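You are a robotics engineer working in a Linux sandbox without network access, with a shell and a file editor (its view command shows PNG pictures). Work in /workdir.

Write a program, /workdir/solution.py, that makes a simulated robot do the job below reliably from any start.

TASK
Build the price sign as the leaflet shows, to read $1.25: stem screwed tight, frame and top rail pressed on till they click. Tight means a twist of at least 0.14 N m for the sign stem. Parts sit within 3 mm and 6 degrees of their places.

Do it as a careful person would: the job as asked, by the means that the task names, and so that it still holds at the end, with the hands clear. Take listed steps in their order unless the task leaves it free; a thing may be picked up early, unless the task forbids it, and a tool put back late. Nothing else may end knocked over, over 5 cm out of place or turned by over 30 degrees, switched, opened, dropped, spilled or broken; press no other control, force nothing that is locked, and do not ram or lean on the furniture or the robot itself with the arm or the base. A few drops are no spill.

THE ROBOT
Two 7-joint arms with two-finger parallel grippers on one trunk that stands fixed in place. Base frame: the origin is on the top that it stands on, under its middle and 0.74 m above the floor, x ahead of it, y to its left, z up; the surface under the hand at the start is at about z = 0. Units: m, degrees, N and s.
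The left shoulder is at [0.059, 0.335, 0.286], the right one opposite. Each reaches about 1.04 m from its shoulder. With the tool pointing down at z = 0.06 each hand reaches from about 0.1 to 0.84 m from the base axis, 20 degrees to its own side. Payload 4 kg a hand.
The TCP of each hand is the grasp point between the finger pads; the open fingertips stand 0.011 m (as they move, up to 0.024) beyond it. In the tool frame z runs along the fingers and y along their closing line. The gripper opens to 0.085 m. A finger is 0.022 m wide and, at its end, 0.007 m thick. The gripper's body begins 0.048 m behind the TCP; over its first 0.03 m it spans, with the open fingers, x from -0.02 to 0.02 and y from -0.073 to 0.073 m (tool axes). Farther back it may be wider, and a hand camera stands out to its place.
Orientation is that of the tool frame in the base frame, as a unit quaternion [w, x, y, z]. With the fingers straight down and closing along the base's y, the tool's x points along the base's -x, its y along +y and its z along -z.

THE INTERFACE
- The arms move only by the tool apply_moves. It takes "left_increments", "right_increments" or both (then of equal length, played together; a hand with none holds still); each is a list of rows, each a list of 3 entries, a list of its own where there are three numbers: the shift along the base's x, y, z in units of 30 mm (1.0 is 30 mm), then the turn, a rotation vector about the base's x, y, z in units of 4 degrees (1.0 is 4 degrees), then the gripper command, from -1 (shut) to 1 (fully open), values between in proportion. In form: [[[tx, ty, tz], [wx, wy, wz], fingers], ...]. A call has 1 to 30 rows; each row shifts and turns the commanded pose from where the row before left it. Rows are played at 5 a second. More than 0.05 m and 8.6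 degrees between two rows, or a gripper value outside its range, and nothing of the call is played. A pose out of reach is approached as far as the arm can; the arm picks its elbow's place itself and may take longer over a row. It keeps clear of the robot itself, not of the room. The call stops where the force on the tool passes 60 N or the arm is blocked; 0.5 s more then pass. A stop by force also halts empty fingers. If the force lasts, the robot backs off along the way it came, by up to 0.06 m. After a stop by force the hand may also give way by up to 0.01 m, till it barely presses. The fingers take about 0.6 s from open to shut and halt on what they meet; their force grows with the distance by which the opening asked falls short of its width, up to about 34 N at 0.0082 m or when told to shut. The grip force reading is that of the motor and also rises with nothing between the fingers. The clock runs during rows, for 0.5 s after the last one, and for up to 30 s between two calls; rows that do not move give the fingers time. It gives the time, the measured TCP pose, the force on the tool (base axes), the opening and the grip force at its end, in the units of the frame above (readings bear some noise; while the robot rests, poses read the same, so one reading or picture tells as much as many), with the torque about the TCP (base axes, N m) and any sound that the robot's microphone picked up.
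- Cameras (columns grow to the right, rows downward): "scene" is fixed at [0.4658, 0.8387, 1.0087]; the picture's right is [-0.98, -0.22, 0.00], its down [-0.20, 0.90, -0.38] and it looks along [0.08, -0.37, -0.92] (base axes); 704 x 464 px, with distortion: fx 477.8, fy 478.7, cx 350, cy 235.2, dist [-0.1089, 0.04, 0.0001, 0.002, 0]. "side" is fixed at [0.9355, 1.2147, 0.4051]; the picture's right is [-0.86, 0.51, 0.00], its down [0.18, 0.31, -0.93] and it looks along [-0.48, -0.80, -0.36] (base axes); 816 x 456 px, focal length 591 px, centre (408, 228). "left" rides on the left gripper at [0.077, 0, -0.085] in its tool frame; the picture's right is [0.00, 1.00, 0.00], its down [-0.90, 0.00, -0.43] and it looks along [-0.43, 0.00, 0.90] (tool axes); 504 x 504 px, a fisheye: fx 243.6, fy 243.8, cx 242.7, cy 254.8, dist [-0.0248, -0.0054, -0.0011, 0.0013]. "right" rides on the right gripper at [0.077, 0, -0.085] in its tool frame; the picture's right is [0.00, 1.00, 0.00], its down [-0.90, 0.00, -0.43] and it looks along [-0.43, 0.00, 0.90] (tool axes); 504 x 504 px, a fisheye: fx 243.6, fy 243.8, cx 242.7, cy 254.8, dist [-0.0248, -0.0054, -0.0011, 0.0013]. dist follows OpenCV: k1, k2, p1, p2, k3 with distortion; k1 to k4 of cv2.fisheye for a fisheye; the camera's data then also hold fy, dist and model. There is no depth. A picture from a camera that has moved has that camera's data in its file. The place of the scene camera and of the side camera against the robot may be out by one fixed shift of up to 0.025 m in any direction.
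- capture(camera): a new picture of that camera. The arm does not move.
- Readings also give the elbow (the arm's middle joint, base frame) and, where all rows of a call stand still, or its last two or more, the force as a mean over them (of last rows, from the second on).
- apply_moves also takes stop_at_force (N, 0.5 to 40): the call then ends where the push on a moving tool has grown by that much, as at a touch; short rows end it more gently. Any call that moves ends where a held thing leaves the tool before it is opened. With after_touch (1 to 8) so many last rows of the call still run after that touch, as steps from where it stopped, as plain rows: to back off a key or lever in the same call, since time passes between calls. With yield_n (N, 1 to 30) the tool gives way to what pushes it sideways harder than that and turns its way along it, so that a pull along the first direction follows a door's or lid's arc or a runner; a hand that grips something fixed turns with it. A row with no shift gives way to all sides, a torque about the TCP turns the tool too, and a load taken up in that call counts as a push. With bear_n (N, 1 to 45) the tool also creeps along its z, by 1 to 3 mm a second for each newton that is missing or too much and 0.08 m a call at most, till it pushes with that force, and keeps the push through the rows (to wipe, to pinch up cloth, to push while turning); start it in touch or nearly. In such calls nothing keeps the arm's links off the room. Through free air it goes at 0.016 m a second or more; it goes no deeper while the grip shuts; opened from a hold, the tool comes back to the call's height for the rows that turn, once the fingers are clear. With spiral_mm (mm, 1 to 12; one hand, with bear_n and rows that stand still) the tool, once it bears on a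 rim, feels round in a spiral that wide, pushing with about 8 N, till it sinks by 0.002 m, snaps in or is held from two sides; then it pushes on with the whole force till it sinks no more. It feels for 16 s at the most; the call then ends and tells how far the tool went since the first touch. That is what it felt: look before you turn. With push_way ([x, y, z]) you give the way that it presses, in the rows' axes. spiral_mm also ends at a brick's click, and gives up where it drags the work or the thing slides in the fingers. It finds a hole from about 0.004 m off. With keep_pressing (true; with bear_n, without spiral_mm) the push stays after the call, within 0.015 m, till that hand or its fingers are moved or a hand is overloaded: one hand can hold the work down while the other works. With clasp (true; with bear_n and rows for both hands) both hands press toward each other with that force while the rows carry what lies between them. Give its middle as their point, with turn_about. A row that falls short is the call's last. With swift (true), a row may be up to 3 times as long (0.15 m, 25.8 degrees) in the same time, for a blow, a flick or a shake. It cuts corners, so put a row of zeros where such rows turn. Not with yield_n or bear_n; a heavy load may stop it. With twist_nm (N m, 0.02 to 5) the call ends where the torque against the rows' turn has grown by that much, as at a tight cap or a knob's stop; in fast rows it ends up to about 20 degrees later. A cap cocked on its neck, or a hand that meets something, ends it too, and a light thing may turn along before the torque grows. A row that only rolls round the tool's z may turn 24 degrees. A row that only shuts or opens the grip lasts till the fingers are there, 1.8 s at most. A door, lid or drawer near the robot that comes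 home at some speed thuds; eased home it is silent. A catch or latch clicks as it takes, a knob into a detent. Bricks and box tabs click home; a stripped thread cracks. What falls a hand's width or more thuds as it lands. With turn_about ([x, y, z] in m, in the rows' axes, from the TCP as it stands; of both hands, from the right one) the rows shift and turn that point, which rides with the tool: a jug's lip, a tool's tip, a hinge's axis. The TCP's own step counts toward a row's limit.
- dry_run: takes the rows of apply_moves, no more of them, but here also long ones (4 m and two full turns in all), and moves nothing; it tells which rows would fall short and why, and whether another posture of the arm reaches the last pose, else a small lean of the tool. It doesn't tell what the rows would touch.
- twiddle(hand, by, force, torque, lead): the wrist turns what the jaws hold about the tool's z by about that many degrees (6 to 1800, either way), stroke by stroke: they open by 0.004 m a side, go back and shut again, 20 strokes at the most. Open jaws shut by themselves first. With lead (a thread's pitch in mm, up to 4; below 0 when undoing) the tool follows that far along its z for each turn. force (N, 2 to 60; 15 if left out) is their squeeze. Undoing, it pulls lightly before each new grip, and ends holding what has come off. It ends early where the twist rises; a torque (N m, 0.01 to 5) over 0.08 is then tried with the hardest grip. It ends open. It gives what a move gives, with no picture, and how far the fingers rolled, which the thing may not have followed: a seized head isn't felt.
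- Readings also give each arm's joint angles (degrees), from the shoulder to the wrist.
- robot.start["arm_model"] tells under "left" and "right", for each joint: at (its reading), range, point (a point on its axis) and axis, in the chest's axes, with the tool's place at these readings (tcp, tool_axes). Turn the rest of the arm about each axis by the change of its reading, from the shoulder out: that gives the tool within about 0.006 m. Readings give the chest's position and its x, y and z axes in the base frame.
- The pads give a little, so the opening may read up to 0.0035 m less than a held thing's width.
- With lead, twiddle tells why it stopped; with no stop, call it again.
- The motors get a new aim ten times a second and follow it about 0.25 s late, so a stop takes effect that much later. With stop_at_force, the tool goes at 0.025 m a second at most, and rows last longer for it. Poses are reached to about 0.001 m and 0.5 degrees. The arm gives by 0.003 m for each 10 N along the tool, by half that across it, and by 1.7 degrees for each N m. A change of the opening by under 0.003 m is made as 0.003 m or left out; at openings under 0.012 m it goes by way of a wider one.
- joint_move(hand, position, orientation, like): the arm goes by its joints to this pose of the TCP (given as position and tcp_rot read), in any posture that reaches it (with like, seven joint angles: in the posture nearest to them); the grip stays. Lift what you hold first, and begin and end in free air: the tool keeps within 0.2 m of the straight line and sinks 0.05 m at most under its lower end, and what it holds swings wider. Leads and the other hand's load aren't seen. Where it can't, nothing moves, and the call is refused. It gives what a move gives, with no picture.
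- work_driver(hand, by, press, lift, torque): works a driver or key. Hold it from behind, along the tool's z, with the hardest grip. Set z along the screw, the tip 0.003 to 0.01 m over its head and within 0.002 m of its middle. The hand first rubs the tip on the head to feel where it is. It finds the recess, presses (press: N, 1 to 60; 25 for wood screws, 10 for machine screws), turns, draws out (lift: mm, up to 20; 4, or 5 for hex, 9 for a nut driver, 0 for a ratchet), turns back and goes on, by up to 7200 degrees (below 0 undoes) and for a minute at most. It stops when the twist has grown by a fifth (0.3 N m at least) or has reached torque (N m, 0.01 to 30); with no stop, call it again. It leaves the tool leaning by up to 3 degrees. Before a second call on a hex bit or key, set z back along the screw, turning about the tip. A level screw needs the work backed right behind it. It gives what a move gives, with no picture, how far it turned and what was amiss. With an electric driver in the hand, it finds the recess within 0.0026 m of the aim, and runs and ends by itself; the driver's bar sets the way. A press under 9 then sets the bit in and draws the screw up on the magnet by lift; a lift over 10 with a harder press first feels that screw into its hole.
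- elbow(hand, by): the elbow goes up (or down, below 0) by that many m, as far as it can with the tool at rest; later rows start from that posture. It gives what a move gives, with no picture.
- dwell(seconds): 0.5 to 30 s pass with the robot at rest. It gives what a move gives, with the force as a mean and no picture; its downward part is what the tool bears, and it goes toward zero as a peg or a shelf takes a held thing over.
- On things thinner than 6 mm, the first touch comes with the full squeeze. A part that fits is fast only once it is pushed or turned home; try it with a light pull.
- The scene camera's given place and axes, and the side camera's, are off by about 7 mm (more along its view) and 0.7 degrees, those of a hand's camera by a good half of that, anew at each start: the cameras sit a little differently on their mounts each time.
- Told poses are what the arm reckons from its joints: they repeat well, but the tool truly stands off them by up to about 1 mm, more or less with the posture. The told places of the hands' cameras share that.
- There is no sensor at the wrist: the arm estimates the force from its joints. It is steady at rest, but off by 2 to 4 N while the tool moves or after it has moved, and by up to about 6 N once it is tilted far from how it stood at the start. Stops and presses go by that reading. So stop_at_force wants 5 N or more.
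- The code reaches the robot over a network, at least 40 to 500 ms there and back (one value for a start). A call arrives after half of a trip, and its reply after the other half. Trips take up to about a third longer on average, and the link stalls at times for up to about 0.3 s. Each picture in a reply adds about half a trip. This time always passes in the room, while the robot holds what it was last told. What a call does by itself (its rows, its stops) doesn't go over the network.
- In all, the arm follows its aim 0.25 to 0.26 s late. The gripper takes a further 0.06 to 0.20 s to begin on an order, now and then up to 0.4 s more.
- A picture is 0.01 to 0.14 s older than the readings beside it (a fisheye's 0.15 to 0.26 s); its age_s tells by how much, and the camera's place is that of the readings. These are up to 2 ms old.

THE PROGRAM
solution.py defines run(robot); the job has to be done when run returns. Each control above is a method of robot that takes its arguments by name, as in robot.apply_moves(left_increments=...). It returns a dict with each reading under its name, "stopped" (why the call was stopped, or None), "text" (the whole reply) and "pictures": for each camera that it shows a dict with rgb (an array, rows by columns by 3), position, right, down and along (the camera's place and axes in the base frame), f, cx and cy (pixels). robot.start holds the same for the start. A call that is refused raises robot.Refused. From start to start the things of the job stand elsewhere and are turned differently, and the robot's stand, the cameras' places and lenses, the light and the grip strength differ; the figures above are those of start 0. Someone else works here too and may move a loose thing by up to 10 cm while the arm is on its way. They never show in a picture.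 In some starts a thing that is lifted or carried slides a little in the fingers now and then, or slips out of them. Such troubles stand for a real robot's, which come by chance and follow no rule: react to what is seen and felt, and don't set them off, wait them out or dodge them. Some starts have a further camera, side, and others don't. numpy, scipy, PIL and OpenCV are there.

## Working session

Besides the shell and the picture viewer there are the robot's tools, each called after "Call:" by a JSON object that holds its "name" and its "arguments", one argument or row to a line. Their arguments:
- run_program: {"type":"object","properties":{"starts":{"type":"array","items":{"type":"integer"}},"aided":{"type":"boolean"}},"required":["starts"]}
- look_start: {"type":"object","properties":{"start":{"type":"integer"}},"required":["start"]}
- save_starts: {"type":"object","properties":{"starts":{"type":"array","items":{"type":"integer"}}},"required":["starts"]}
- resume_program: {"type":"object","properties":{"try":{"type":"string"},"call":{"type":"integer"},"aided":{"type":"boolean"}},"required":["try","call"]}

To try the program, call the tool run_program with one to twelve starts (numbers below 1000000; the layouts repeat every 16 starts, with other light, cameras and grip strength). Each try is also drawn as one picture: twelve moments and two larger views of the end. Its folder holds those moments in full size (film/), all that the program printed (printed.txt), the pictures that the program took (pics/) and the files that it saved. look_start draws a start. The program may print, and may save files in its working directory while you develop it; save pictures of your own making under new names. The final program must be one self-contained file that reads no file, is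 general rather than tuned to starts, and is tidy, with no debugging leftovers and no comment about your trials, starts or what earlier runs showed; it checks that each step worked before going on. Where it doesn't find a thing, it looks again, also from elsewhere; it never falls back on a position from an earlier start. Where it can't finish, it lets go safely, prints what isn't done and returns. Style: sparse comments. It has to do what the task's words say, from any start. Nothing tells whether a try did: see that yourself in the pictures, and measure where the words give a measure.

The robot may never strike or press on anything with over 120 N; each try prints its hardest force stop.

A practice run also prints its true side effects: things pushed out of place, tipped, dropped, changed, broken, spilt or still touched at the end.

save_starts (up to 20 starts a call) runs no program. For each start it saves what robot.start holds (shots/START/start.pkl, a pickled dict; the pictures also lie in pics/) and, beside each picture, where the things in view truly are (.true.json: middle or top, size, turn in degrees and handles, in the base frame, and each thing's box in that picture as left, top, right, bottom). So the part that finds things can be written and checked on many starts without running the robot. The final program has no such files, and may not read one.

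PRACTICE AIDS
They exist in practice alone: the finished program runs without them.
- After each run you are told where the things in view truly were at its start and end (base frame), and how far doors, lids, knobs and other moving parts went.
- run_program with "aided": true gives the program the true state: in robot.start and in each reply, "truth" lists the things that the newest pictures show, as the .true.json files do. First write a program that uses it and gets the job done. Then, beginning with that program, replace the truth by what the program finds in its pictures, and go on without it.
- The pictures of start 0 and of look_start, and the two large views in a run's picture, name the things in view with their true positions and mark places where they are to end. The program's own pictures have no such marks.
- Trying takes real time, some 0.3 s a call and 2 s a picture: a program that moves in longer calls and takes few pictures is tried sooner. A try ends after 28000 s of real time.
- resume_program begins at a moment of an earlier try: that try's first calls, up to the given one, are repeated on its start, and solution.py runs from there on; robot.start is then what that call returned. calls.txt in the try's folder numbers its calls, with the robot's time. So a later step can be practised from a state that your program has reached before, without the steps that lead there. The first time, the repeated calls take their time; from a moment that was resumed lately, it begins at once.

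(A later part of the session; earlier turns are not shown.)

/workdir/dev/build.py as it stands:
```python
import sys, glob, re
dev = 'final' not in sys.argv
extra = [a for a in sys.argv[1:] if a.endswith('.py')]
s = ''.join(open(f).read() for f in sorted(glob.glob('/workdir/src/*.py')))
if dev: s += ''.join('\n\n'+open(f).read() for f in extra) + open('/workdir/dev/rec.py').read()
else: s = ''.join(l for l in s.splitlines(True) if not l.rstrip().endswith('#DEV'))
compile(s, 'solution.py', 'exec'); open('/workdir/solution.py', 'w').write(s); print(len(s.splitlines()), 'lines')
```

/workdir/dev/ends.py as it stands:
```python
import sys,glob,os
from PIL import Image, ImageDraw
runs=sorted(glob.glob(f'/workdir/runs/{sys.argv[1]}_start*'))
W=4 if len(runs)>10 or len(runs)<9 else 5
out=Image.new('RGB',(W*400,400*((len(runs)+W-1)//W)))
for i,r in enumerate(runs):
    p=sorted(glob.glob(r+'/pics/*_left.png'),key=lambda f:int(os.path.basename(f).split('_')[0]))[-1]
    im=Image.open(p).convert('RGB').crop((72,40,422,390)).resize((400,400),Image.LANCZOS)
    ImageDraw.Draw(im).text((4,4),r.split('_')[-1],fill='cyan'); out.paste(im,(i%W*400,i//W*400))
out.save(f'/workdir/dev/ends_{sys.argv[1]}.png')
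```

View /workdir/runs/028_start409/film.png

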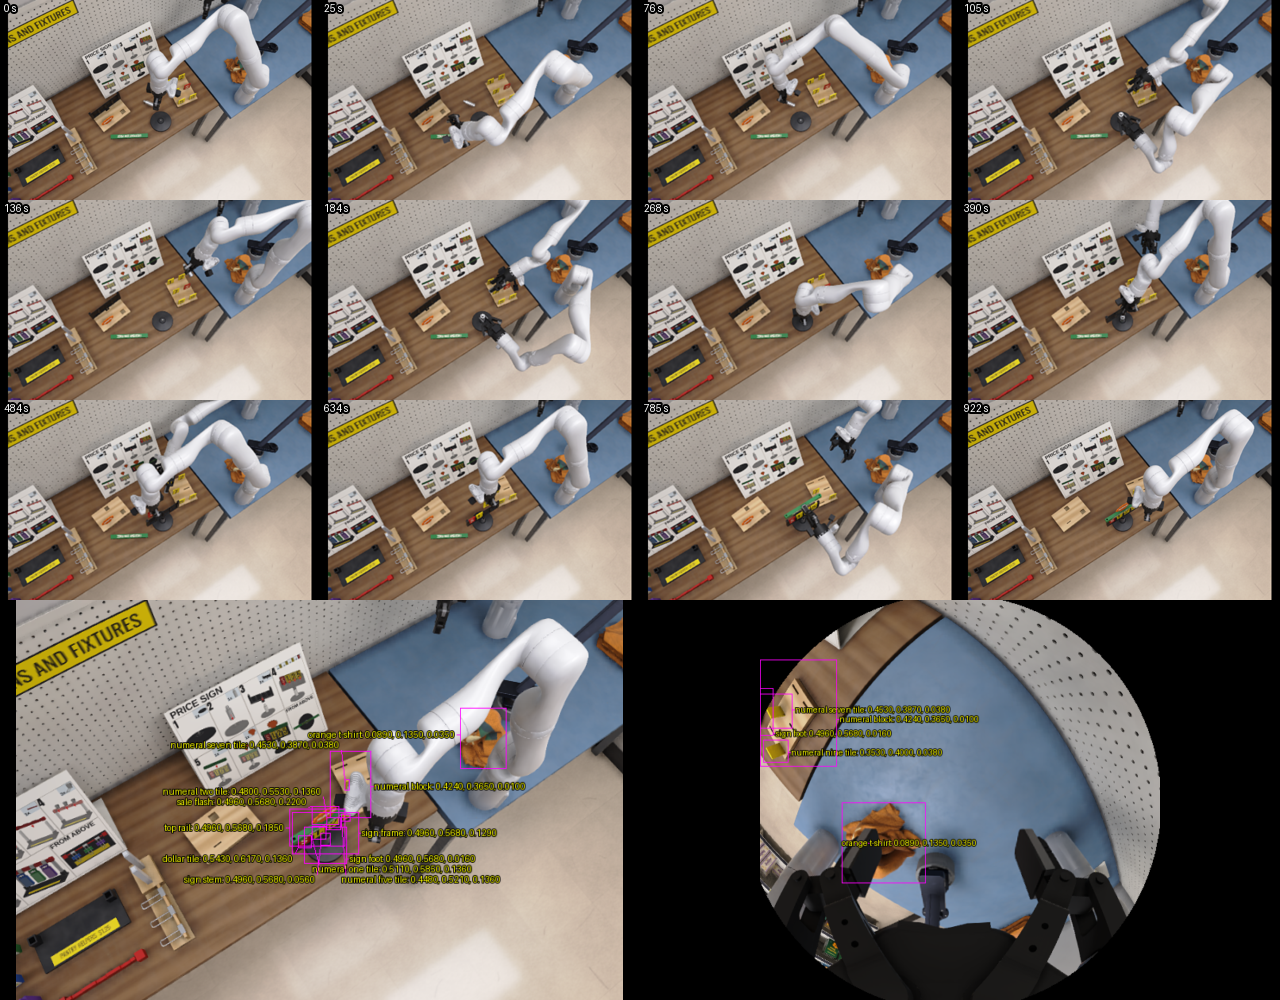

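Call:
{"name": "run_program", "arguments": {
  "starts": [412,413,414,415,416,417,418,419,420,421,422,423]
}}

```text
start 412: the program ran to its end; ended at 854 s after 382 calls; force stops 0; side effects: none; picture: runs/029_start412/film.png
truly, at the start (base frame, m): sign foot middle [0.6, 0.432, 0.016], turned -123.0 degrees; sale flash middle [0.731, 0.657, 0.044], turned -118.0 degrees; dollar tile middle [0.406, 0.295, 0.038], turned -136.0 degrees; numeral one tile middle [0.506, 0.295, 0.038], turned -136.0 degrees; numeral two tile middle [0.454, 0.245, 0.038], turned -136.0 degrees; numeral five tile middle [0.409, 0.396, 0.038], turned -136.0 degrees; sign stem middle [0.559, 0.558, 0.012], turned 40.0 degrees; sign frame middle [0.779, 0.586, 0.059], turned -118.0 degrees; top rail middle [0.648, 0.734, 0.008], turned 25.0 degrees; numeral nine tile middle [0.357, 0.346, 0.038], turned -136.0 degrees; numeral seven tile middle [0.458, 0.345, 0.038], turned -136.0 degrees; numeral block middle [0.432, 0.32, 0.01], turned -136.0 degrees; orange t-shirt middle [0.089, 0.135, 0.035], its own corners (two of the hem, then the upper outer ends) [[0.007, 0.193, 0.002], [0.052, 0.114, 0.001], [0.088, 0.036, 0.001], [0.12, 0.222, 0.001]], the middle of its top edge [0.185, 0.094, 0.01], 22% lying open
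truly, at the end (base frame, m): sign foot middle [0.599, 0.432, 0.016], turned -127.0 degrees; sale flash middle [0.6, 0.432, 0.22], turned -135.0 degrees; dollar tile middle [0.647, 0.479, 0.136], turned -135.0 degrees; numeral one tile middle [0.616, 0.447, 0.136], turned -135.0 degrees; numeral two tile middle [0.584, 0.416, 0.136], turned -135.0 degrees; numeral five tile middle [0.551, 0.384, 0.136], turned -135.0 degrees; sign stem middle [0.599, 0.432, 0.056], turned 109.0 degrees; sign frame middle [0.599, 0.432, 0.129], turned -135.0 degrees; top rail middle [0.599, 0.432, 0.185], turned 45.0 degrees; numeral nine tile middle [0.357, 0.346, 0.038], turned -136.0 degrees; numeral seven tile middle [0.458, 0.345, 0.038], turned -136.0 degrees; orange t-shirt middle [0.089, 0.135, 0.035], its own corners (two of the hem, then the upper outer ends) [[0.007, 0.193, 0.002], [0.052, 0.114, 0.001], [0.088, 0.036, 0.001], [0.12, 0.222, 0.001]], the middle of its top edge [0.185, 0.094, 0.01], 22% lying open; numeral block middle [0.432, 0.32, 0.01], turned -136.0 degrees
Trouble: the stem is not where it was seen
Trouble: the stem is not tight
The sign is built.

start 413: the program ran to its end; ended at 874 s after 389 calls; force stops 0; side effects: none; picture: runs/029_start413/film.png
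truly, at the start (base frame, m): sign foot middle [0.561, 0.463, 0.016], turned 50.0 degrees; sale flash middle [0.741, 0.632, 0.044], turned -128.0 degrees; dollar tile middle [0.434, 0.282, 0.038], turned -145.0 degrees; numeral one tile middle [0.533, 0.265, 0.038], turned -145.0 degrees; numeral two tile middle [0.473, 0.224, 0.038], turned -145.0 degrees; numeral five tile middle [0.453, 0.381, 0.038], turned -145.0 degrees; sign stem middle [0.528, 0.63, 0.012], turned -134.0 degrees; sign frame middle [0.776, 0.555, 0.059], turned -128.0 degrees; top rail middle [0.641, 0.747, 0.008], turned -159.0 degrees; numeral seven tile middle [0.493, 0.323, 0.038], turned -145.0 degrees; numeral block middle [0.463, 0.302, 0.01], turned -145.0 degrees; numeral nine tile middle [0.394, 0.34, 0.038], turned -145.0 degrees; orange t-shirt middle [0.089, 0.135, 0.035], its own corners (two of the hem, then the upper outer ends) [[0.007, 0.193, 0.002], [0.052, 0.114, 0.001], [0.088, 0.036, 0.001], [0.12, 0.222, 0.001]], the middle of its top edge [0.185, 0.094, 0.01], 22% lying open; leaflet middle [0.782, 0.308, 0.133], turned -138.0 degrees
truly, at the end (base frame, m): sign foot middle [0.56, 0.463, 0.016], turned 49.0 degrees; sale flash middle [0.56, 0.462, 0.22], turned -135.0 degrees; dollar tile middle [0.607, 0.511, 0.136], turned -135.0 degrees; numeral one tile middle [0.576, 0.479, 0.136], turned -135.0 degrees; numeral two tile middle [0.545, 0.446, 0.136], turned -135.0 degrees; numeral five tile middle [0.513, 0.415, 0.136], turned -135.0 degrees; sign stem middle [0.56, 0.463, 0.056], turned 123.0 degrees; sign frame middle [0.56, 0.463, 0.129], turned -135.0 degrees; top rail middle [0.56, 0.463, 0.185], turned 45.0 degrees; numeral nine tile middle [0.394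, 0.339, 0.038], turned -146.0 degrees; orange t-shirt middle [0.089, 0.135, 0.035], its own corners (two of the hem, then the upper outer ends) [[0.007, 0.193, 0.002], [0.052, 0.114, 0.001], [0.088, 0.036, 0.001], [0.12, 0.222, 0.001]], the middle of its top edge [0.185, 0.094, 0.01], 22% lying open; numeral seven tile middle [0.493, 0.322, 0.038], turned -146.0 degrees; numeral block middle [0.464, 0.302, 0.01], turned -146.0 degrees
The sign is built.

start 414: the program ran to its end; ended at 877 s after 369 calls; force stops 0; side effects: none; picture: runs/029_start414/film.png
truly, at the start (base frame, m): sign foot middle [0.615, 0.427, 0.016], turned -62.0 degrees; sale flash middle [0.718, 0.7, 0.044], turned -133.0 degrees; dollar tile middle [0.424, 0.335, 0.038], turned -132.0 degrees; numeral one tile middle [0.524, 0.341, 0.038], turned -132.0 degrees; numeral two tile middle [0.476, 0.288, 0.038], turned -132.0 degrees; numeral five tile middle [0.421, 0.435, 0.038], turned -132.0 degrees; sign stem middle [0.514, 0.505, 0.012], turned -25.0 degrees; sign frame middle [0.745, 0.619, 0.059], turned -133.0 degrees; top rail middle [0.592, 0.709, 0.008], turned -156.0 degrees; numeral seven tile middle [0.473, 0.388, 0.038], turned -132.0 degrees; numeral nine tile middle [0.372, 0.382, 0.038], turned -132.0 degrees; numeral block middle [0.448, 0.362, 0.01], turned -132.0 degrees; fitting block middle [0.716, 0.646, 0.01], turned -133.0 degrees; leaflet middle [0.698, 0.231, 0.133], turned -135.0 degrees; orange t-shirt middle [0.089, 0.135, 0.035], its own corners (two of the hem, then the upper outer ends) [[0.007, 0.193, 0.002], [0.052, 0.114, 0.001], [0.088, 0.036, 0.001], [0.12, 0.222, 0.001]], the middle of its top edge [0.184, 0.094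, 0.01], 22% lying open
truly, at the end (base frame, m): sign foot middle [0.615, 0.427, 0.016], turned -63.0 degrees; sale flash middle [0.615, 0.427, 0.22], turned -135.0 degrees; dollar tile middle [0.662, 0.475, 0.136], turned -135.0 degrees; numeral one tile middle [0.631, 0.442, 0.136], turned -135.0 degrees; numeral two tile middle [0.599, 0.412, 0.136], turned -135.0 degrees; numeral five tile middle [0.567, 0.378, 0.136], turned -135.0 degrees; sign stem middle [0.615, 0.427, 0.056], turned 117.0 degrees; sign frame middle [0.615, 0.427, 0.129], turned -135.0 degrees; top rail middle [0.615, 0.427, 0.185], turned 45.0 degrees; numeral nine tile middle [0.372, 0.382, 0.038], turned -132.0 degrees; numeral seven tile middle [0.473, 0.388, 0.038], turned -132.0 degrees; orange t-shirt middle [0.089, 0.135, 0.035], its own corners (two of the hem, then the upper outer ends) [[0.007, 0.193, 0.002], [0.052, 0.114, 0.001], [0.088, 0.036, 0.001], [0.12, 0.222, 0.001]], the middle of its top edge [0.184, 0.094, 0.01], 22% lying open; numeral block middle [0.448, 0.361, 0.01], turned -132.0 degrees; fitting block middle [0.716, 0.647, 0.01], turned -133.0 degrees
Trouble: the fingers missed the rail
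The sign is built.

start 415: the program ran to its end; ended at 849 s after 349 calls; force stops 0; side effects: none; picture: runs/029_start415/film.png
truly, at the start (base frame, m): sign foot middle [0.592, 0.521, 0.016], turned -143.0 degrees; sale flash middle [0.73, 0.752, 0.044], turned -119.0 degrees; dollar tile middle [0.502, 0.33, 0.038], turned -142.0 degrees; numeral one tile middle [0.602, 0.32, 0.038], turned -142.0 degrees; numeral two tile middle [0.545, 0.275, 0.038], turned -142.0 degrees; numeral five tile middle [0.515, 0.43, 0.038], turned -142.0 degrees; sign stem middle [0.375, 0.417, 0.012], turned -35.0 degrees; sign frame middle [0.777, 0.681, 0.059], turned -119.0 degrees; top rail middle [0.482, 0.583, 0.008], turned 46.0 degrees; numeral nine tile middle [0.458, 0.385, 0.038], turned -142.0 degrees; numeral seven tile middle [0.558, 0.375, 0.038], turned -142.0 degrees; orange t-shirt middle [0.125, 0.17, 0.035], its own corners (two of the hem, then the upper outer ends) [[0.042, 0.229, 0.002], [0.087, 0.149, 0.001], [0.123, 0.071, 0.001], [0.155, 0.258, 0.001]], the middle of its top edge [0.22, 0.129, 0.01], 22% lying open; numeral block middle [0.53, 0.352, 0.01], turned -142.0 degrees; fitting block middle [0.742, 0.7, 0.01], turned -119.0 degrees
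truly, at the end (base frame, m): sign foot middle [0.592, 0.52, 0.016], turned -143.0 degrees; sale flash middle [0.593, 0.52, 0.22], turned -135.0 degrees; dollar tile middle [0.64, 0.567, 0.136], turned -135.0 degrees; numeral one tile middle [0.608, 0.535, 0.136], turned -135.0 degrees; numeral two tile middle [0.576, 0.505, 0.136], turned -135.0 degrees; numeral five tile middle [0.544, 0.473, 0.136], turned -135.0 degrees; sign stem middle [0.592, 0.52, 0.056], turned 135.0 degrees; sign frame middle [0.592, 0.52, 0.129], turned -135.0 degrees; top rail middle [0.592, 0.52, 0.185], turned 45.0 degrees; numeral nine tile middle [0.458, 0.385, 0.038], turned -142.0 degrees; orange t-shirt middle [0.125, 0.17, 0.035], its own corners (two of the hem, then the upper outer ends) [[0.042, 0.229, 0.002], [0.087, 0.149, 0.001], [0.123, 0.071, 0.001], [0.155, 0.258, 0.001]], the middle of its top edge [0.22, 0.129, 0.01], 22% lying open; numeral seven tile middle [0.558, 0.375, 0.038], turned -142.0 degrees; numeral block middle [0.53, 0.353, 0.01], turned -142.0 degrees
The sign is built.

start 416: the program ran to its end; ended at 750 s after 343 calls; force stops 0; side effects: none; picture: runs/029_start416/film.png
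truly, at the start (base frame, m): sign foot middle [0.603, 0.432, 0.016], turned 150.0 degrees; sale flash middle [0.745, 0.639, 0.044], turned -129.0 degrees; dollar tile middle [0.444, 0.249, 0.038], turned -137.0 degrees; numeral one tile middle [0.544, 0.247, 0.038], turned -137.0 degrees; numeral two tile middle [0.492, 0.198, 0.038], turned -137.0 degrees; numeral five tile middle [0.449, 0.349, 0.038], turned -137.0 degrees; sign stem middle [0.471, 0.576, 0.012], turned 78.0 degrees; sign frame middle [0.778, 0.56, 0.059], turned -129.0 degrees; top rail middle [0.633, 0.716, 0.008], turned -96.0 degrees; numeral nine tile middle [0.396, 0.3, 0.038], turned -137.0 degrees; numeral block middle [0.47, 0.273, 0.01], turned -137.0 degrees; numeral seven tile middle [0.497, 0.298, 0.038], turned -137.0 degrees; orange t-shirt middle [0.089, 0.135, 0.035], its own corners (two of the hem, then the upper outer ends) [[0.007, 0.193, 0.002], [0.052, 0.114, 0.001], [0.088, 0.036, 0.001], [0.12, 0.222, 0.001]], the middle of its top edge [0.185, 0.094, 0.01], 22% lying open
truly, at the end (base frame, m): sign foot middle [0.603, 0.432, 0.016], turned 149.0 degrees; sale flash middle [0.603, 0.432, 0.22], turned -135.0 degrees; dollar tile middle [0.651, 0.48, 0.136], turned -135.0 degrees; numeral one tile middle [0.619, 0.448, 0.136], turned -135.0 degrees; numeral two tile middle [0.588, 0.417, 0.136], turned -135.0 degrees; numeral five tile middle [0.555, 0.384, 0.136], turned -135.0 degrees; sign stem middle [0.603, 0.432, 0.056], turned 110.0 degrees; sign frame middle [0.603, 0.432, 0.129], turned -135.0 degrees; top rail middle [0.603, 0.432, 0.185], turned 45.0 degrees; orange t-shirt middle [0.089, 0.135, 0.035], its own corners (two of the hem, then the upper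 outer ends) [[0.007, 0.193, 0.002], [0.052, 0.114, 0.001], [0.088, 0.036, 0.001], [0.12, 0.222, 0.001]], the middle of its top edge [0.185, 0.094, 0.01], 22% lying open; numeral nine tile middle [0.396, 0.3, 0.038], turned -137.0 degrees; numeral seven tile middle [0.497, 0.298, 0.038], turned -137.0 degrees; numeral block middle [0.47, 0.273, 0.01], turned -137.0 degrees
The sign is built.

start 417: the program ran to its end; ended at 892 s after 367 calls; force stops 0; side effects: none; picture: runs/029_start417/film.png
truly, at the start (base frame, m): sign foot middle [0.619, 0.431, 0.016], turned -151.0 degrees; sale flash middle [0.791, 0.645, 0.044], turned -145.0 degrees; dollar tile middle [0.399, 0.307, 0.038], turned -143.0 degrees; numeral one tile middle [0.498, 0.294, 0.038], turned -143.0 degrees; numeral two tile middle [0.441, 0.251, 0.038], turned -143.0 degrees; numeral five tile middle [0.415, 0.406, 0.038], turned -143.0 degrees; sign stem middle [0.696, 0.687, 0.012], turned 74.0 degrees; sign frame middle [0.802, 0.561, 0.059], turned -145.0 degrees; top rail middle [0.586, 0.705, 0.008], turned 25.0 degrees; numeral seven tile middle [0.456, 0.35, 0.038], turned -143.0 degrees; numeral nine tile middle [0.357, 0.363, 0.038], turned -143.0 degrees; numeral block middle [0.428, 0.328, 0.01], turned -143.0 degrees; orange t-shirt middle [0.089, 0.135, 0.035], its own corners (two of the hem, then the upper outer ends) [[0.007, 0.193, 0.002], [0.052, 0.114, 0.001], [0.088, 0.036, 0.001], [0.12, 0.222, 0.001]], the middle of its top edge [0.185, 0.094, 0.01], 22% lying open; leaflet middle [0.741, 0.265, 0.133], turned -134.0 degrees
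truly, at the end (base frame, m): sign foot middle [0.619, 0.431, 0.016], turned -151.0 degrees; sale flash middle [0.619, 0.431, 0.22], turned -136.0 degrees; dollar tile middle [0.667, 0.478, 0.136], turned -136.0 degrees; numeral one tile middle [0.634, 0.447, 0.136], turned -136.0 degrees; numeral two tile middle [0.602, 0.416, 0.136], turned -136.0 degrees; numeral five tile middle [0.57, 0.383, 0.136], turned -136.0 degrees; sign stem middle [0.619, 0.431, 0.056], turned 132.0 degrees; sign frame middle [0.619, 0.431, 0.129], turned -136.0 degrees; top rail middle [0.619, 0.431, 0.185], turned 44.0 degrees; numeral nine tile middle [0.357, 0.363, 0.038], turned -143.0 degrees; numeral seven tile middle [0.456, 0.35, 0.038], turned -143.0 degrees; orange t-shirt middle [0.089, 0.135, 0.035], its own corners (two of the hem, then the upper outer ends) [[0.007, 0.193, 0.002], [0.052, 0.114, 0.001], [0.088, 0.036, 0.001], [0.12, 0.222, 0.001]], the middle of its top edge [0.185, 0.094, 0.01], 22% lying open; numeral block middle [0.427, 0.329, 0.01], turned -143.0 degrees
The sign is built.

start 418: the program ran to its end; ended at 765 s after 339 calls; force stops 0; side effects: none; picture: runs/029_start418/film.png
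truly, at the start (base frame, m): sign foot middle [0.448, 0.556, 0.016], turned 43.0 degrees; sale flash middle [0.754, 0.598, 0.044], turned -131.0 degrees; dollar tile middle [0.399, 0.305, 0.038], turned -137.0 degrees; numeral one tile middle [0.5, 0.303, 0.038], turned -137.0 degrees; numeral two tile middle [0.447, 0.254, 0.038], turned -137.0 degrees; numeral five tile middle [0.403, 0.405, 0.038], turned -137.0 degrees; sign stem middle [0.591, 0.645, 0.012], turned -117.0 degrees; sign frame middle [0.784, 0.519, 0.059], turned -131.0 degrees; top rail middle [0.58, 0.401, 0.008], turned -3.0 degrees; numeral nine tile middle [0.351, 0.355, 0.038], turned -137.0 degrees; numeral seven tile middle [0.452, 0.354, 0.038], turned -137.0 degrees; numeral block middle [0.425, 0.329, 0.01], turned -137.0 degrees; orange t-shirt middle [0.089, 0.135, 0.035], its own corners (two of the hem, then the upper outer ends) [[0.007, 0.193, 0.002], [0.052, 0.114, 0.001], [0.088, 0.036, 0.001], [0.12, 0.222, 0.001]], the middle of its top edge [0.184, 0.094, 0.01], 22% lying open
truly, at the end (base frame, m): sign foot middle [0.449, 0.555, 0.016], turned 43.0 degrees; sale flash middle [0.449, 0.555, 0.22], turned -135.0 degrees; dollar tile middle [0.496, 0.603, 0.136], turned -135.0 degrees; numeral one tile middle [0.465, 0.571, 0.136], turned -135.0 degrees; numeral two tile middle [0.433, 0.539, 0.136], turned -135.0 degrees; numeral five tile middle [0.4, 0.507, 0.136], turned -135.0 degrees; sign stem middle [0.449, 0.555, 0.056], turned 143.0 degrees; sign frame middle [0.449, 0.555, 0.129], turned -135.0 degrees; top rail middle [0.449, 0.555, 0.185], turned 45.0 degrees; numeral nine tile middle [0.351, 0.356, 0.038], turned -137.0 degrees; numeral seven tile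 middle [0.451, 0.354, 0.038], turned -136.0 degrees; orange t-shirt middle [0.089, 0.135, 0.035], its own corners (two of the hem, then the upper outer ends) [[0.007, 0.193, 0.002], [0.052, 0.114, 0.001], [0.088, 0.036, 0.001], [0.12, 0.222, 0.001]], the middle of its top edge [0.184, 0.094, 0.01], 22% lying open; numeral block middle [0.425, 0.33, 0.01], turned -137.0 degrees
The sign is built.

start 419: the program ran to its end; ended at 804 s after 359 calls; force stops 0; side effects: none; picture: runs/029_start419/film.png
truly, at the start (base frame, m): sign foot middle [0.559, 0.481, 0.016], turned -34.0 degrees; sale flash middle [0.762, 0.647, 0.044], turned -159.0 degrees; dollar tile middle [0.405, 0.277, 0.038], turned -130.0 degrees; numeral one tile middle [0.505, 0.287, 0.038], turned -130.0 degrees; numeral two tile middle [0.458, 0.232, 0.038], turned -130.0 degrees; numeral five tile middle [0.398, 0.377, 0.038], turned -130.0 degrees; sign stem middle [0.584, 0.313, 0.012], turned -53.0 degrees; sign frame middle [0.752, 0.562, 0.059], turned -159.0 degrees; top rail middle [0.599, 0.687, 0.008], turned 35.0 degrees; numeral seven tile middle [0.452, 0.332, 0.038], turned -130.0 degrees; numeral nine tile middle [0.352, 0.323, 0.038], turned -130.0 degrees; fitting block middle [0.737, 0.599, 0.01], turned -159.0 degrees; numeral block middle [0.428, 0.305, 0.01], turned -130.0 degrees; orange t-shirt middle [0.089, 0.135, 0.035], its own corners (two of the hem, then the upper outer ends) [[0.007, 0.193, 0.002], [0.052, 0.114, 0.001], [0.088, 0.036, 0.001], [0.12, 0.222, 0.001]], the middle of its top edge [0.185, 0.094, 0.01], 22% lying open; leaflet middle [0.778, 0.291, 0.133], turned -135.0 degrees
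truly, at the end (base frame, m): sign foot middle [0.56, 0.481, 0.016], turned -34.0 degrees; sale flash middle [0.56, 0.481, 0.22], turned -135.0 degrees; dollar tile middle [0.607, 0.529, 0.136], turned -135.0 degrees; numeral one tile middle [0.575, 0.497, 0.136], turned -135.0 degrees; numeral two tile middle [0.544, 0.466, 0.136], turned -135.0 degrees; numeral five tile middle [0.511, 0.433, 0.136], turned -135.0 degrees; sign stem middle [0.56, 0.481, 0.056], turned 135.0 degrees; sign frame middle [0.56, 0.481, 0.129], turned -135.0 degrees; top rail middle [0.56, 0.481, 0.185], turned 45.0 degrees; orange t-shirt middle [0.089, 0.135, 0.035], its own corners (two of the hem, then the upper outer ends) [[0.007, 0.193, 0.002], [0.052, 0.114, 0.001], [0.088, 0.036, 0.001], [0.12, 0.222, 0.001]], the middle of its top edge [0.185, 0.094, 0.01], 22% lying open; numeral seven tile middle [0.452, 0.332, 0.038], turned -130.0 degrees; numeral nine tile middle [0.352, 0.322, 0.038], turned -130.0 degrees; numeral block middle [0.428, 0.305, 0.01], turned -130.0 degrees
The sign is built.

start 420: the program ran to its end; ended at 829 s after 340 calls; force stops 0; side effects: none; picture: runs/029_start420/film.png
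truly, at the start (base frame, m): sign foot middle [0.494, 0.513, 0.016], turned -47.0 degrees; sale flash middle [0.785, 0.638, 0.044], turned -139.0 degrees; dollar tile middle [0.445, 0.284, 0.038], turned -143.0 degrees; numeral one tile middle [0.544, 0.271, 0.038], turned -143.0 degrees; numeral two tile middle [0.487, 0.228, 0.038], turned -143.0 degrees; numeral five tile middle [0.46, 0.383, 0.038], turned -143.0 degrees; sign stem middle [0.664, 0.458, 0.012], turned -80.0 degrees; sign frame middle [0.804, 0.555, 0.059], turned -139.0 degrees; top rail middle [0.636, 0.678, 0.008], turned -92.0 degrees; numeral nine tile middle [0.403, 0.34, 0.038], turned -143.0 degrees; numeral seven tile middle [0.502, 0.327, 0.038], turned -143.0 degrees; numeral block middle [0.473, 0.305, 0.01], turned -143.0 degrees; orange t-shirt middle [0.089, 0.135, 0.035], its own corners (two of the hem, then the upper outer ends) [[0.007, 0.193, 0.002], [0.052, 0.114, 0.001], [0.088, 0.036, 0.001], [0.12, 0.222, 0.001]], the middle of its top edge [0.185, 0.094, 0.01], 22% lying open
truly, at the end (base frame, m): sign foot middle [0.494, 0.512, 0.016], turned -49.0 degrees; sale flash middle [0.494, 0.512, 0.22], turned -135.0 degrees; dollar tile middle [0.542, 0.56, 0.136], turned -135.0 degrees; numeral one tile middle [0.51, 0.528, 0.136], turned -136.0 degrees; numeral two tile middle [0.478, 0.497, 0.136], turned -135.0 degrees; numeral five tile middle [0.446, 0.464, 0.136], turned -135.0 degrees; sign stem middle [0.494, 0.512, 0.056], turned 126.0 degrees; sign frame middle [0.494, 0.512, 0.129], turned -135.0 degrees; top rail middle [0.494, 0.512, 0.185], turned 45.0 degrees; numeral nine tile middle [0.403, 0.339, 0.038], turned -143.0 degrees; orange t-shirt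 middle [0.089, 0.135, 0.035], its own corners (two of the hem, then the upper outer ends) [[0.007, 0.193, 0.002], [0.052, 0.114, 0.001], [0.088, 0.036, 0.001], [0.12, 0.222, 0.001]], the middle of its top edge [0.185, 0.094, 0.01], 22% lying open; numeral seven tile middle [0.502, 0.327, 0.038], turned -143.0 degrees; numeral block middle [0.474, 0.305, 0.01], turned -143.0 degrees
The sign is built.

start 421: the program ran to its end; ended at 848 s after 343 calls; force stops 0; side effects: none; picture: runs/029_start421/film.png
truly, at the start (base frame, m): sign foot middle [0.59, 0.445, 0.016], turned -64.0 degrees; sale flash middle [0.78, 0.645, 0.044], turned -159.0 degrees; dollar tile middle [0.364, 0.362, 0.038], turned -150.0 degrees; numeral one tile middle [0.461, 0.337, 0.038], turned -150.0 degrees; numeral two tile middle [0.398, 0.301, 0.038], turned -150.0 degrees; numeral five tile middle [0.391, 0.459, 0.038], turned -150.0 degrees; sign stem middle [0.505, 0.266, 0.012], turned -112.0 degrees; sign frame middle [0.769, 0.561, 0.059], turned -159.0 degrees; top rail middle [0.567, 0.65, 0.008], turned -107.0 degrees; numeral seven tile middle [0.426, 0.398, 0.038], turned -150.0 degrees; numeral nine tile middle [0.329, 0.423, 0.038], turned -150.0 degrees; numeral block middle [0.395, 0.38, 0.01], turned -150.0 degrees; orange t-shirt middle [0.089, 0.135, 0.035], its own corners (two of the hem, then the upper outer ends) [[0.007, 0.193, 0.002], [0.052, 0.114, 0.001], [0.088, 0.036, 0.001], [0.12, 0.222, 0.001]], the middle of its top edge [0.185, 0.094, 0.01], 22% lying open; leaflet middle [0.763, 0.284, 0.133], turned -135.0 degrees; fitting block middle [0.755, 0.598, 0.01], turned -159.0 degrees
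truly, at the end (base frame, m): sign foot middle [0.589, 0.445, 0.016], turned -64.0 degrees; sale flash middle [0.59, 0.445, 0.22], turned -135.0 degrees; dollar tile middle [0.637, 0.493, 0.136], turned -135.0 degrees; numeral one tile middle [0.605, 0.461, 0.136], turned -135.0 degrees; numeral two tile middle [0.574, 0.43, 0.136], turned -135.0 degrees; numeral five tile middle [0.541, 0.397, 0.136], turned -135.0 degrees; sign stem middle [0.589, 0.445, 0.056], turned -106.0 degrees; sign frame middle [0.589, 0.445, 0.129], turned -135.0 degrees; top rail middle [0.589, 0.445, 0.185], turned 45.0 degrees; numeral nine tile middle [0.329, 0.422, 0.038], turned -150.0 degrees; numeral seven tile middle [0.426, 0.398, 0.038], turned -150.0 degrees; numeral block middle [0.395, 0.38, 0.01], turned -150.0 degrees; orange t-shirt middle [0.089, 0.135, 0.035], its own corners (two of the hem, then the upper outer ends) [[0.007, 0.193, 0.002], [0.052, 0.114, 0.001], [0.088, 0.036, 0.001], [0.12, 0.222, 0.001]], the middle of its top edge [0.185, 0.094, 0.01], 22% lying open
The sign is built.

start 422: the program ran to its end; ended at 1008 s after 426 calls; force stops 0; side effects: none; picture: runs/029_start422/film.png
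truly, at the start (base frame, m): sign foot middle [0.612, 0.441, 0.016], turned -47.0 degrees; sale flash middle [0.772, 0.636, 0.044], turned -154.0 degrees; dollar tile middle [0.363, 0.379, 0.038], turned -135.0 degrees; numeral one tile middle [0.463, 0.381, 0.038], turned -135.0 degrees; numeral two tile middle [0.413, 0.33, 0.038], turned -135.0 degrees; numeral five tile middle [0.364, 0.479, 0.038], turned -135.0 degrees; sign stem middle [0.508, 0.582, 0.012], turned -5.0 degrees; sign frame middle [0.769, 0.551, 0.059], turned -154.0 degrees; top rail middle [0.622, 0.726, 0.008], turned -122.0 degrees; numeral seven tile middle [0.414, 0.43, 0.038], turned -135.0 degrees; numeral nine tile middle [0.313, 0.428, 0.038], turned -135.0 degrees; numeral block middle [0.388, 0.405, 0.01], turned -135.0 degrees; orange t-shirt middle [0.089, 0.135, 0.035], its own corners (two of the hem, then the upper outer ends) [[0.007, 0.193, 0.002], [0.052, 0.114, 0.001], [0.088, 0.036, 0.001], [0.12, 0.222, 0.001]], the middle of its top edge [0.185, 0.094, 0.01], 22% lying open; fitting block middle [0.751, 0.587, 0.01], turned -154.0 degrees
truly, at the end (base frame, m): sign foot middle [0.609, 0.443, 0.016], turned -47.0 degrees; sale flash middle [0.609, 0.443, 0.22], turned -135.0 degrees; dollar tile middle [0.657, 0.491, 0.136], turned -135.0 degrees; numeral one tile middle [0.625, 0.459, 0.136], turned -135.0 degrees; numeral two tile middle [0.593, 0.428, 0.136], turned -135.0 degrees; numeral five tile middle [0.561, 0.395, 0.136], turned -135.0 degrees; sign stem middle [0.609, 0.443, 0.056], turned -159.0 degrees; sign frame middle [0.609, 0.443, 0.129], turned -135.0 degrees; top rail middle [0.609, 0.443, 0.185], turned 45.0 degrees; numeral seven tile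 middle [0.414, 0.43, 0.038], turned -135.0 degrees; numeral nine tile middle [0.313, 0.428, 0.038], turned -135.0 degrees; numeral block middle [0.388, 0.405, 0.01], turned -135.0 degrees; orange t-shirt middle [0.089, 0.135, 0.035], its own corners (two of the hem, then the upper outer ends) [[0.007, 0.193, 0.002], [0.052, 0.114, 0.001], [0.088, 0.036, 0.001], [0.12, 0.222, 0.001]], the middle of its top edge [0.185, 0.094, 0.01], 22% lying open
Trouble: the stem slipped out of the fingers
Trouble: the stem slipped out of the fingers
The sign is built.

start 423: the program ran to its end; ended at 1123 s after 403 calls; force stops 0; side effects: none; picture: runs/029_start423/film.png
truly, at the start (base frame, m): sign foot middle [0.478, 0.561, 0.016], turned -74.0 degrees; sale flash middle [0.685, 0.57, 0.044], turned -123.0 degrees; dollar tile middle [0.394, 0.327, 0.038], turned -159.0 degrees; numeral one tile middle [0.486, 0.287, 0.038], turned -159.0 degrees; numeral two tile middle [0.419, 0.261, 0.038], turned -159.0 degrees; numeral five tile middle [0.436, 0.418, 0.038], turned -159.0 degrees; sign stem middle [0.627, 0.365, 0.012], turned 147.0 degrees; sign frame middle [0.727, 0.496, 0.059], turned -123.0 degrees; top rail middle [0.671, 0.729, 0.008], turned -165.0 degrees; numeral nine tile middle [0.369, 0.392, 0.038], turned -159.0 degrees; numeral seven tile middle [0.461, 0.352, 0.038], turned -159.0 degrees; numeral block middle [0.428, 0.34, 0.01], turned -159.0 degrees; orange t-shirt middle [0.089, 0.135, 0.035], its own corners (two of the hem, then the upper outer ends) [[0.007, 0.193, 0.002], [0.052, 0.114, 0.001], [0.088, 0.036, 0.001], [0.12, 0.222, 0.001]], the middle of its top edge [0.185, 0.094, 0.01], 22% lying open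; fitting block middle [0.693, 0.517, 0.01], turned -123.0 degrees
truly, at the end (base frame, m): sign foot middle [0.479, 0.56, 0.016], turned -79.0 degrees; sale flash middle [0.48, 0.56, 0.22], turned -136.0 degrees; dollar tile middle [0.528, 0.606, 0.136], turned -136.0 degrees; numeral one tile middle [0.495, 0.576, 0.136], turned -136.0 degrees; numeral two tile middle [0.463, 0.545, 0.136], turned -136.0 degrees; numeral five tile middle [0.43, 0.513, 0.136], turned -136.0 degrees; sign stem middle [0.479, 0.56, 0.056], turned 128.0 degrees; sign frame middle [0.479, 0.56, 0.129], turned -136.0 degrees; top rail middle [0.479, 0.56, 0.185], turned 44.0 degrees; numeral nine tile middle [0.369, 0.392, 0.038], turned -159.0 degrees; numeral seven tile middle [0.461, 0.352, 0.038], turned -159.0 degrees; orange t-shirt middle [0.089, 0.135, 0.035], its own corners (two of the hem, then the upper outer ends) [[0.007, 0.193, 0.002], [0.052, 0.114, 0.001], [0.088, 0.036, 0.001], [0.12, 0.222, 0.001]], the middle of its top edge [0.185, 0.094, 0.01], 22% lying open; numeral block middle [0.428, 0.34, 0.01], turned -159.0 degrees; fitting block middle [0.693, 0.517, 0.01], turned -123.0 degrees
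Trouble: the stem is not tight
Trouble: a call was refused (it found no way there; nothing moved)
The sign is built.
```

```bash
cd /workdir; python dev/ends.py 029; md5sum solution.py runs/029_start423/solution.py; grep -n -B3 -A8 -i "refus\|joint_move" runs/029_start423/calls.txt | head -90; echo; grep -n "DEV\|note(\|truth\|open(\|pickle\|TODO" solution.py; grep -n "#" solution.py | grep -v '\.\.\.\|# ----'
```

```text
5a2ddc911ebf015b980a200e9ad8d498  solution.py
5a2ddc911ebf015b980a200e9ad8d498  runs/029_start423/solution.py
199-199 606.0 s apply_moves
200-200 608.3 s apply_moves
201-201 610.1 s apply_moves
202:202 611.5 s joint_move
203-203 615.7 s apply_moves
204-204 616.2 s capture
205-205 621.5 s apply_moves
206-206 622.0 s capture
207-207 623.9 s apply_moves
208-208 629.0 s apply_moves
209-209 629.5 s capture
210-210 631.2 s apply_moves
--
358-358 1005.7 s apply_moves
359-359 1012.7 s apply_moves
360-360 1015.9 s apply_moves
361:361 1023.1 s joint_move
362-362 1030.5 s apply_moves
363-363 1035.2 s apply_moves
364-364 1036.5 s apply_moves
365-365 1037.0 s capture
366-366 1039.2 s apply_moves
367-367 1046.2 s apply_moves
368-368 1052.0 s apply_moves
369-369 1052.5 s capture

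290:GLYPHS = dict(zip(("$", "1.", "2", "5", "7", "9"), np.array([[[".+#".index(c) for c in word] for word in row.split()] for row in """
404:        self.missed = []  # grips that have failed on it where it lies
405:        self.haunts = []  # where it was last taken from and was to go, as it may fall into either
406:        self.refusals = 0  # how often it has not gone in since it was picked up
559:    glossy = np.isin(colours, ("black", "steel"))[:, None]  # these mirror the bench, so plain contrast counts too
619:        blur = np.repeat(np.eye(len(pairs)), [len(e) for e in base], axis=0)  # an outline may look a little fat or thin
699:            if colour == "steel":  # it can't be told from the floor or the wall
754:    n, telling = 24000, slice(2 * (shape.colour == "steel"), 3)  # the stem's roll makes no difference
770:            scores[np.linalg.norm(centres - centres[k], axis=1) < shape.radius] *= 1 - 0.3 / keep  # leaves room for other places
813:GIVE = 0.52 * MM  # how far the aim runs ahead of a pressing tool, per newton
834:        self.sure = True  # whether the load's hold is known well enough to set it in
918:            if self.load:  # a load is better carried over the bench
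1056:                        self.fingers(OPEN)  # shut fingers hide the middle of the picture
1064:FACING = turn(z=-135)  # how a thing stands that faces the bench's front
1134:            free.set(free.value * (1, 1, 0, 1))  # the height only takes up the error in the camera's
1156:                if root is self.rail:  # its long edges match wherever along them it lies
1201:                self.locate(root, views, least=0.45 if root.fallen else 0.7)  # a fallen thing gets a closer look anyway
1462:        # the fingers sink as they close, and must not land on top of a flat thing
1654:            if self.right.reading("joint angles")[2] < 25:  # from there the elbow would drift toward the wall
1876:        homes = [(home, 0), (shift(z=28 * MM) @ home, 3)]  # from a grip that doesn't fit in, it slides the last bit
```

View /workdir/dev/ends_029.png

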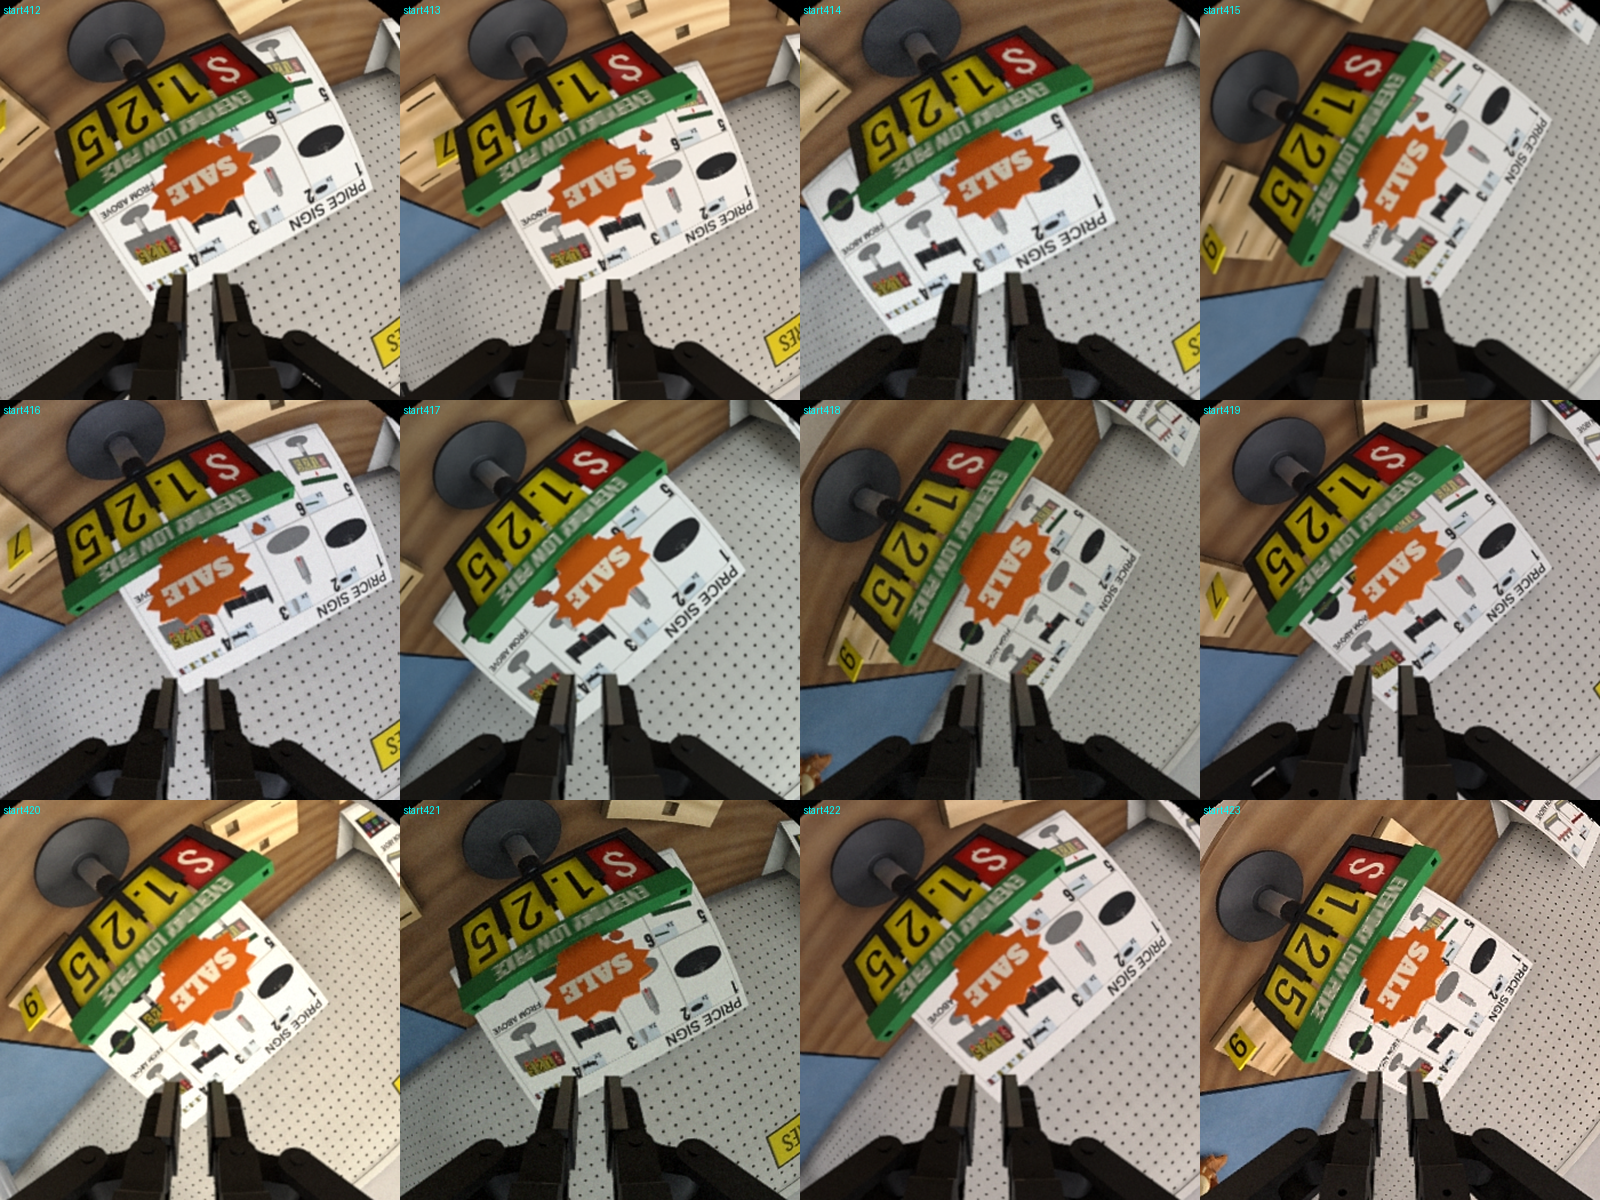

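View /workdir/runs/029_start423/film.png

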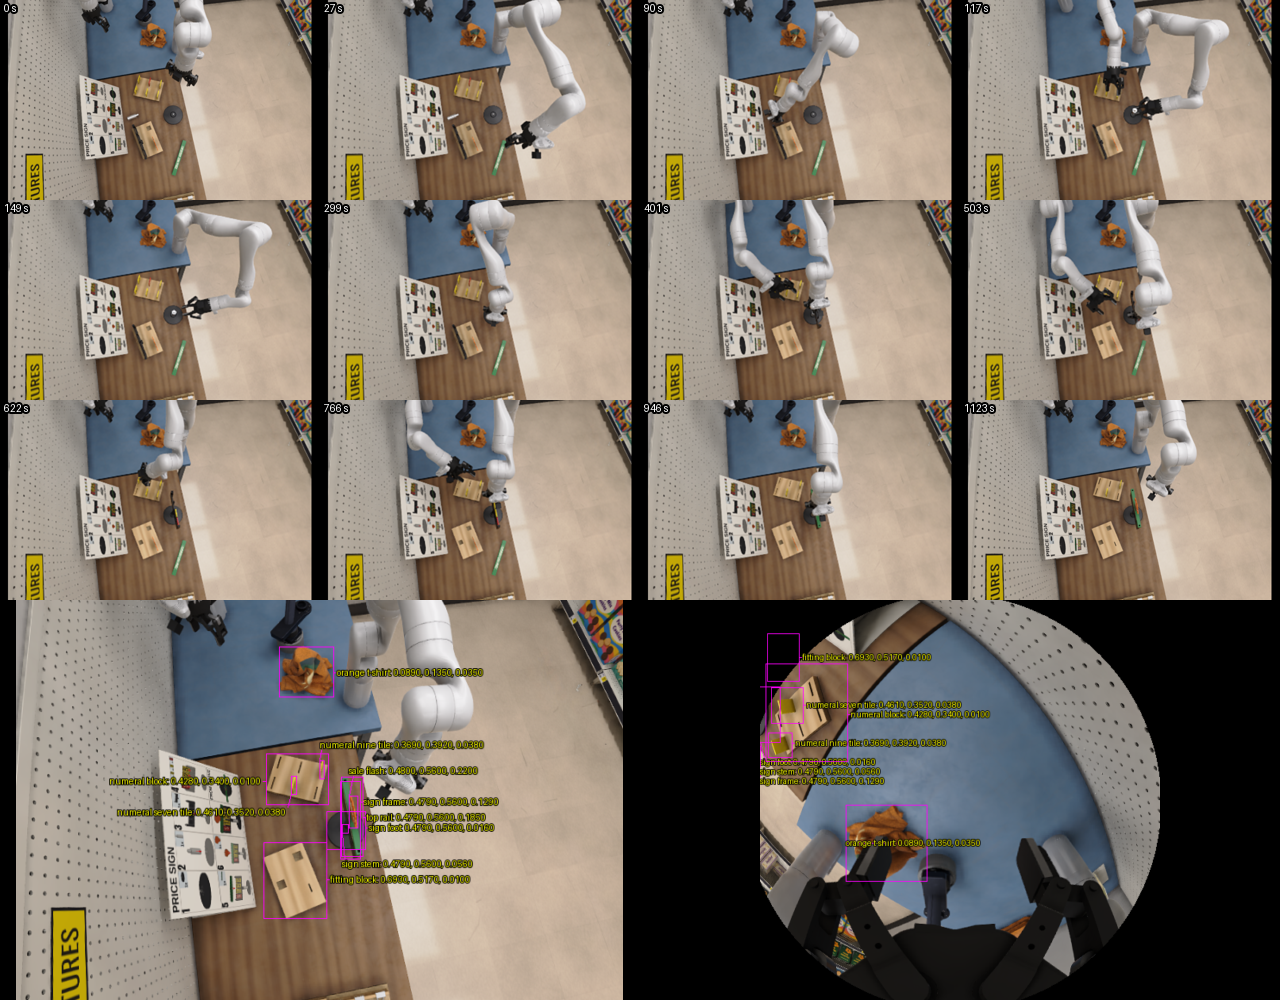

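```bash
cd /workdir; python dev/build.py dev/drops.py
```

```text
2052 lines
```

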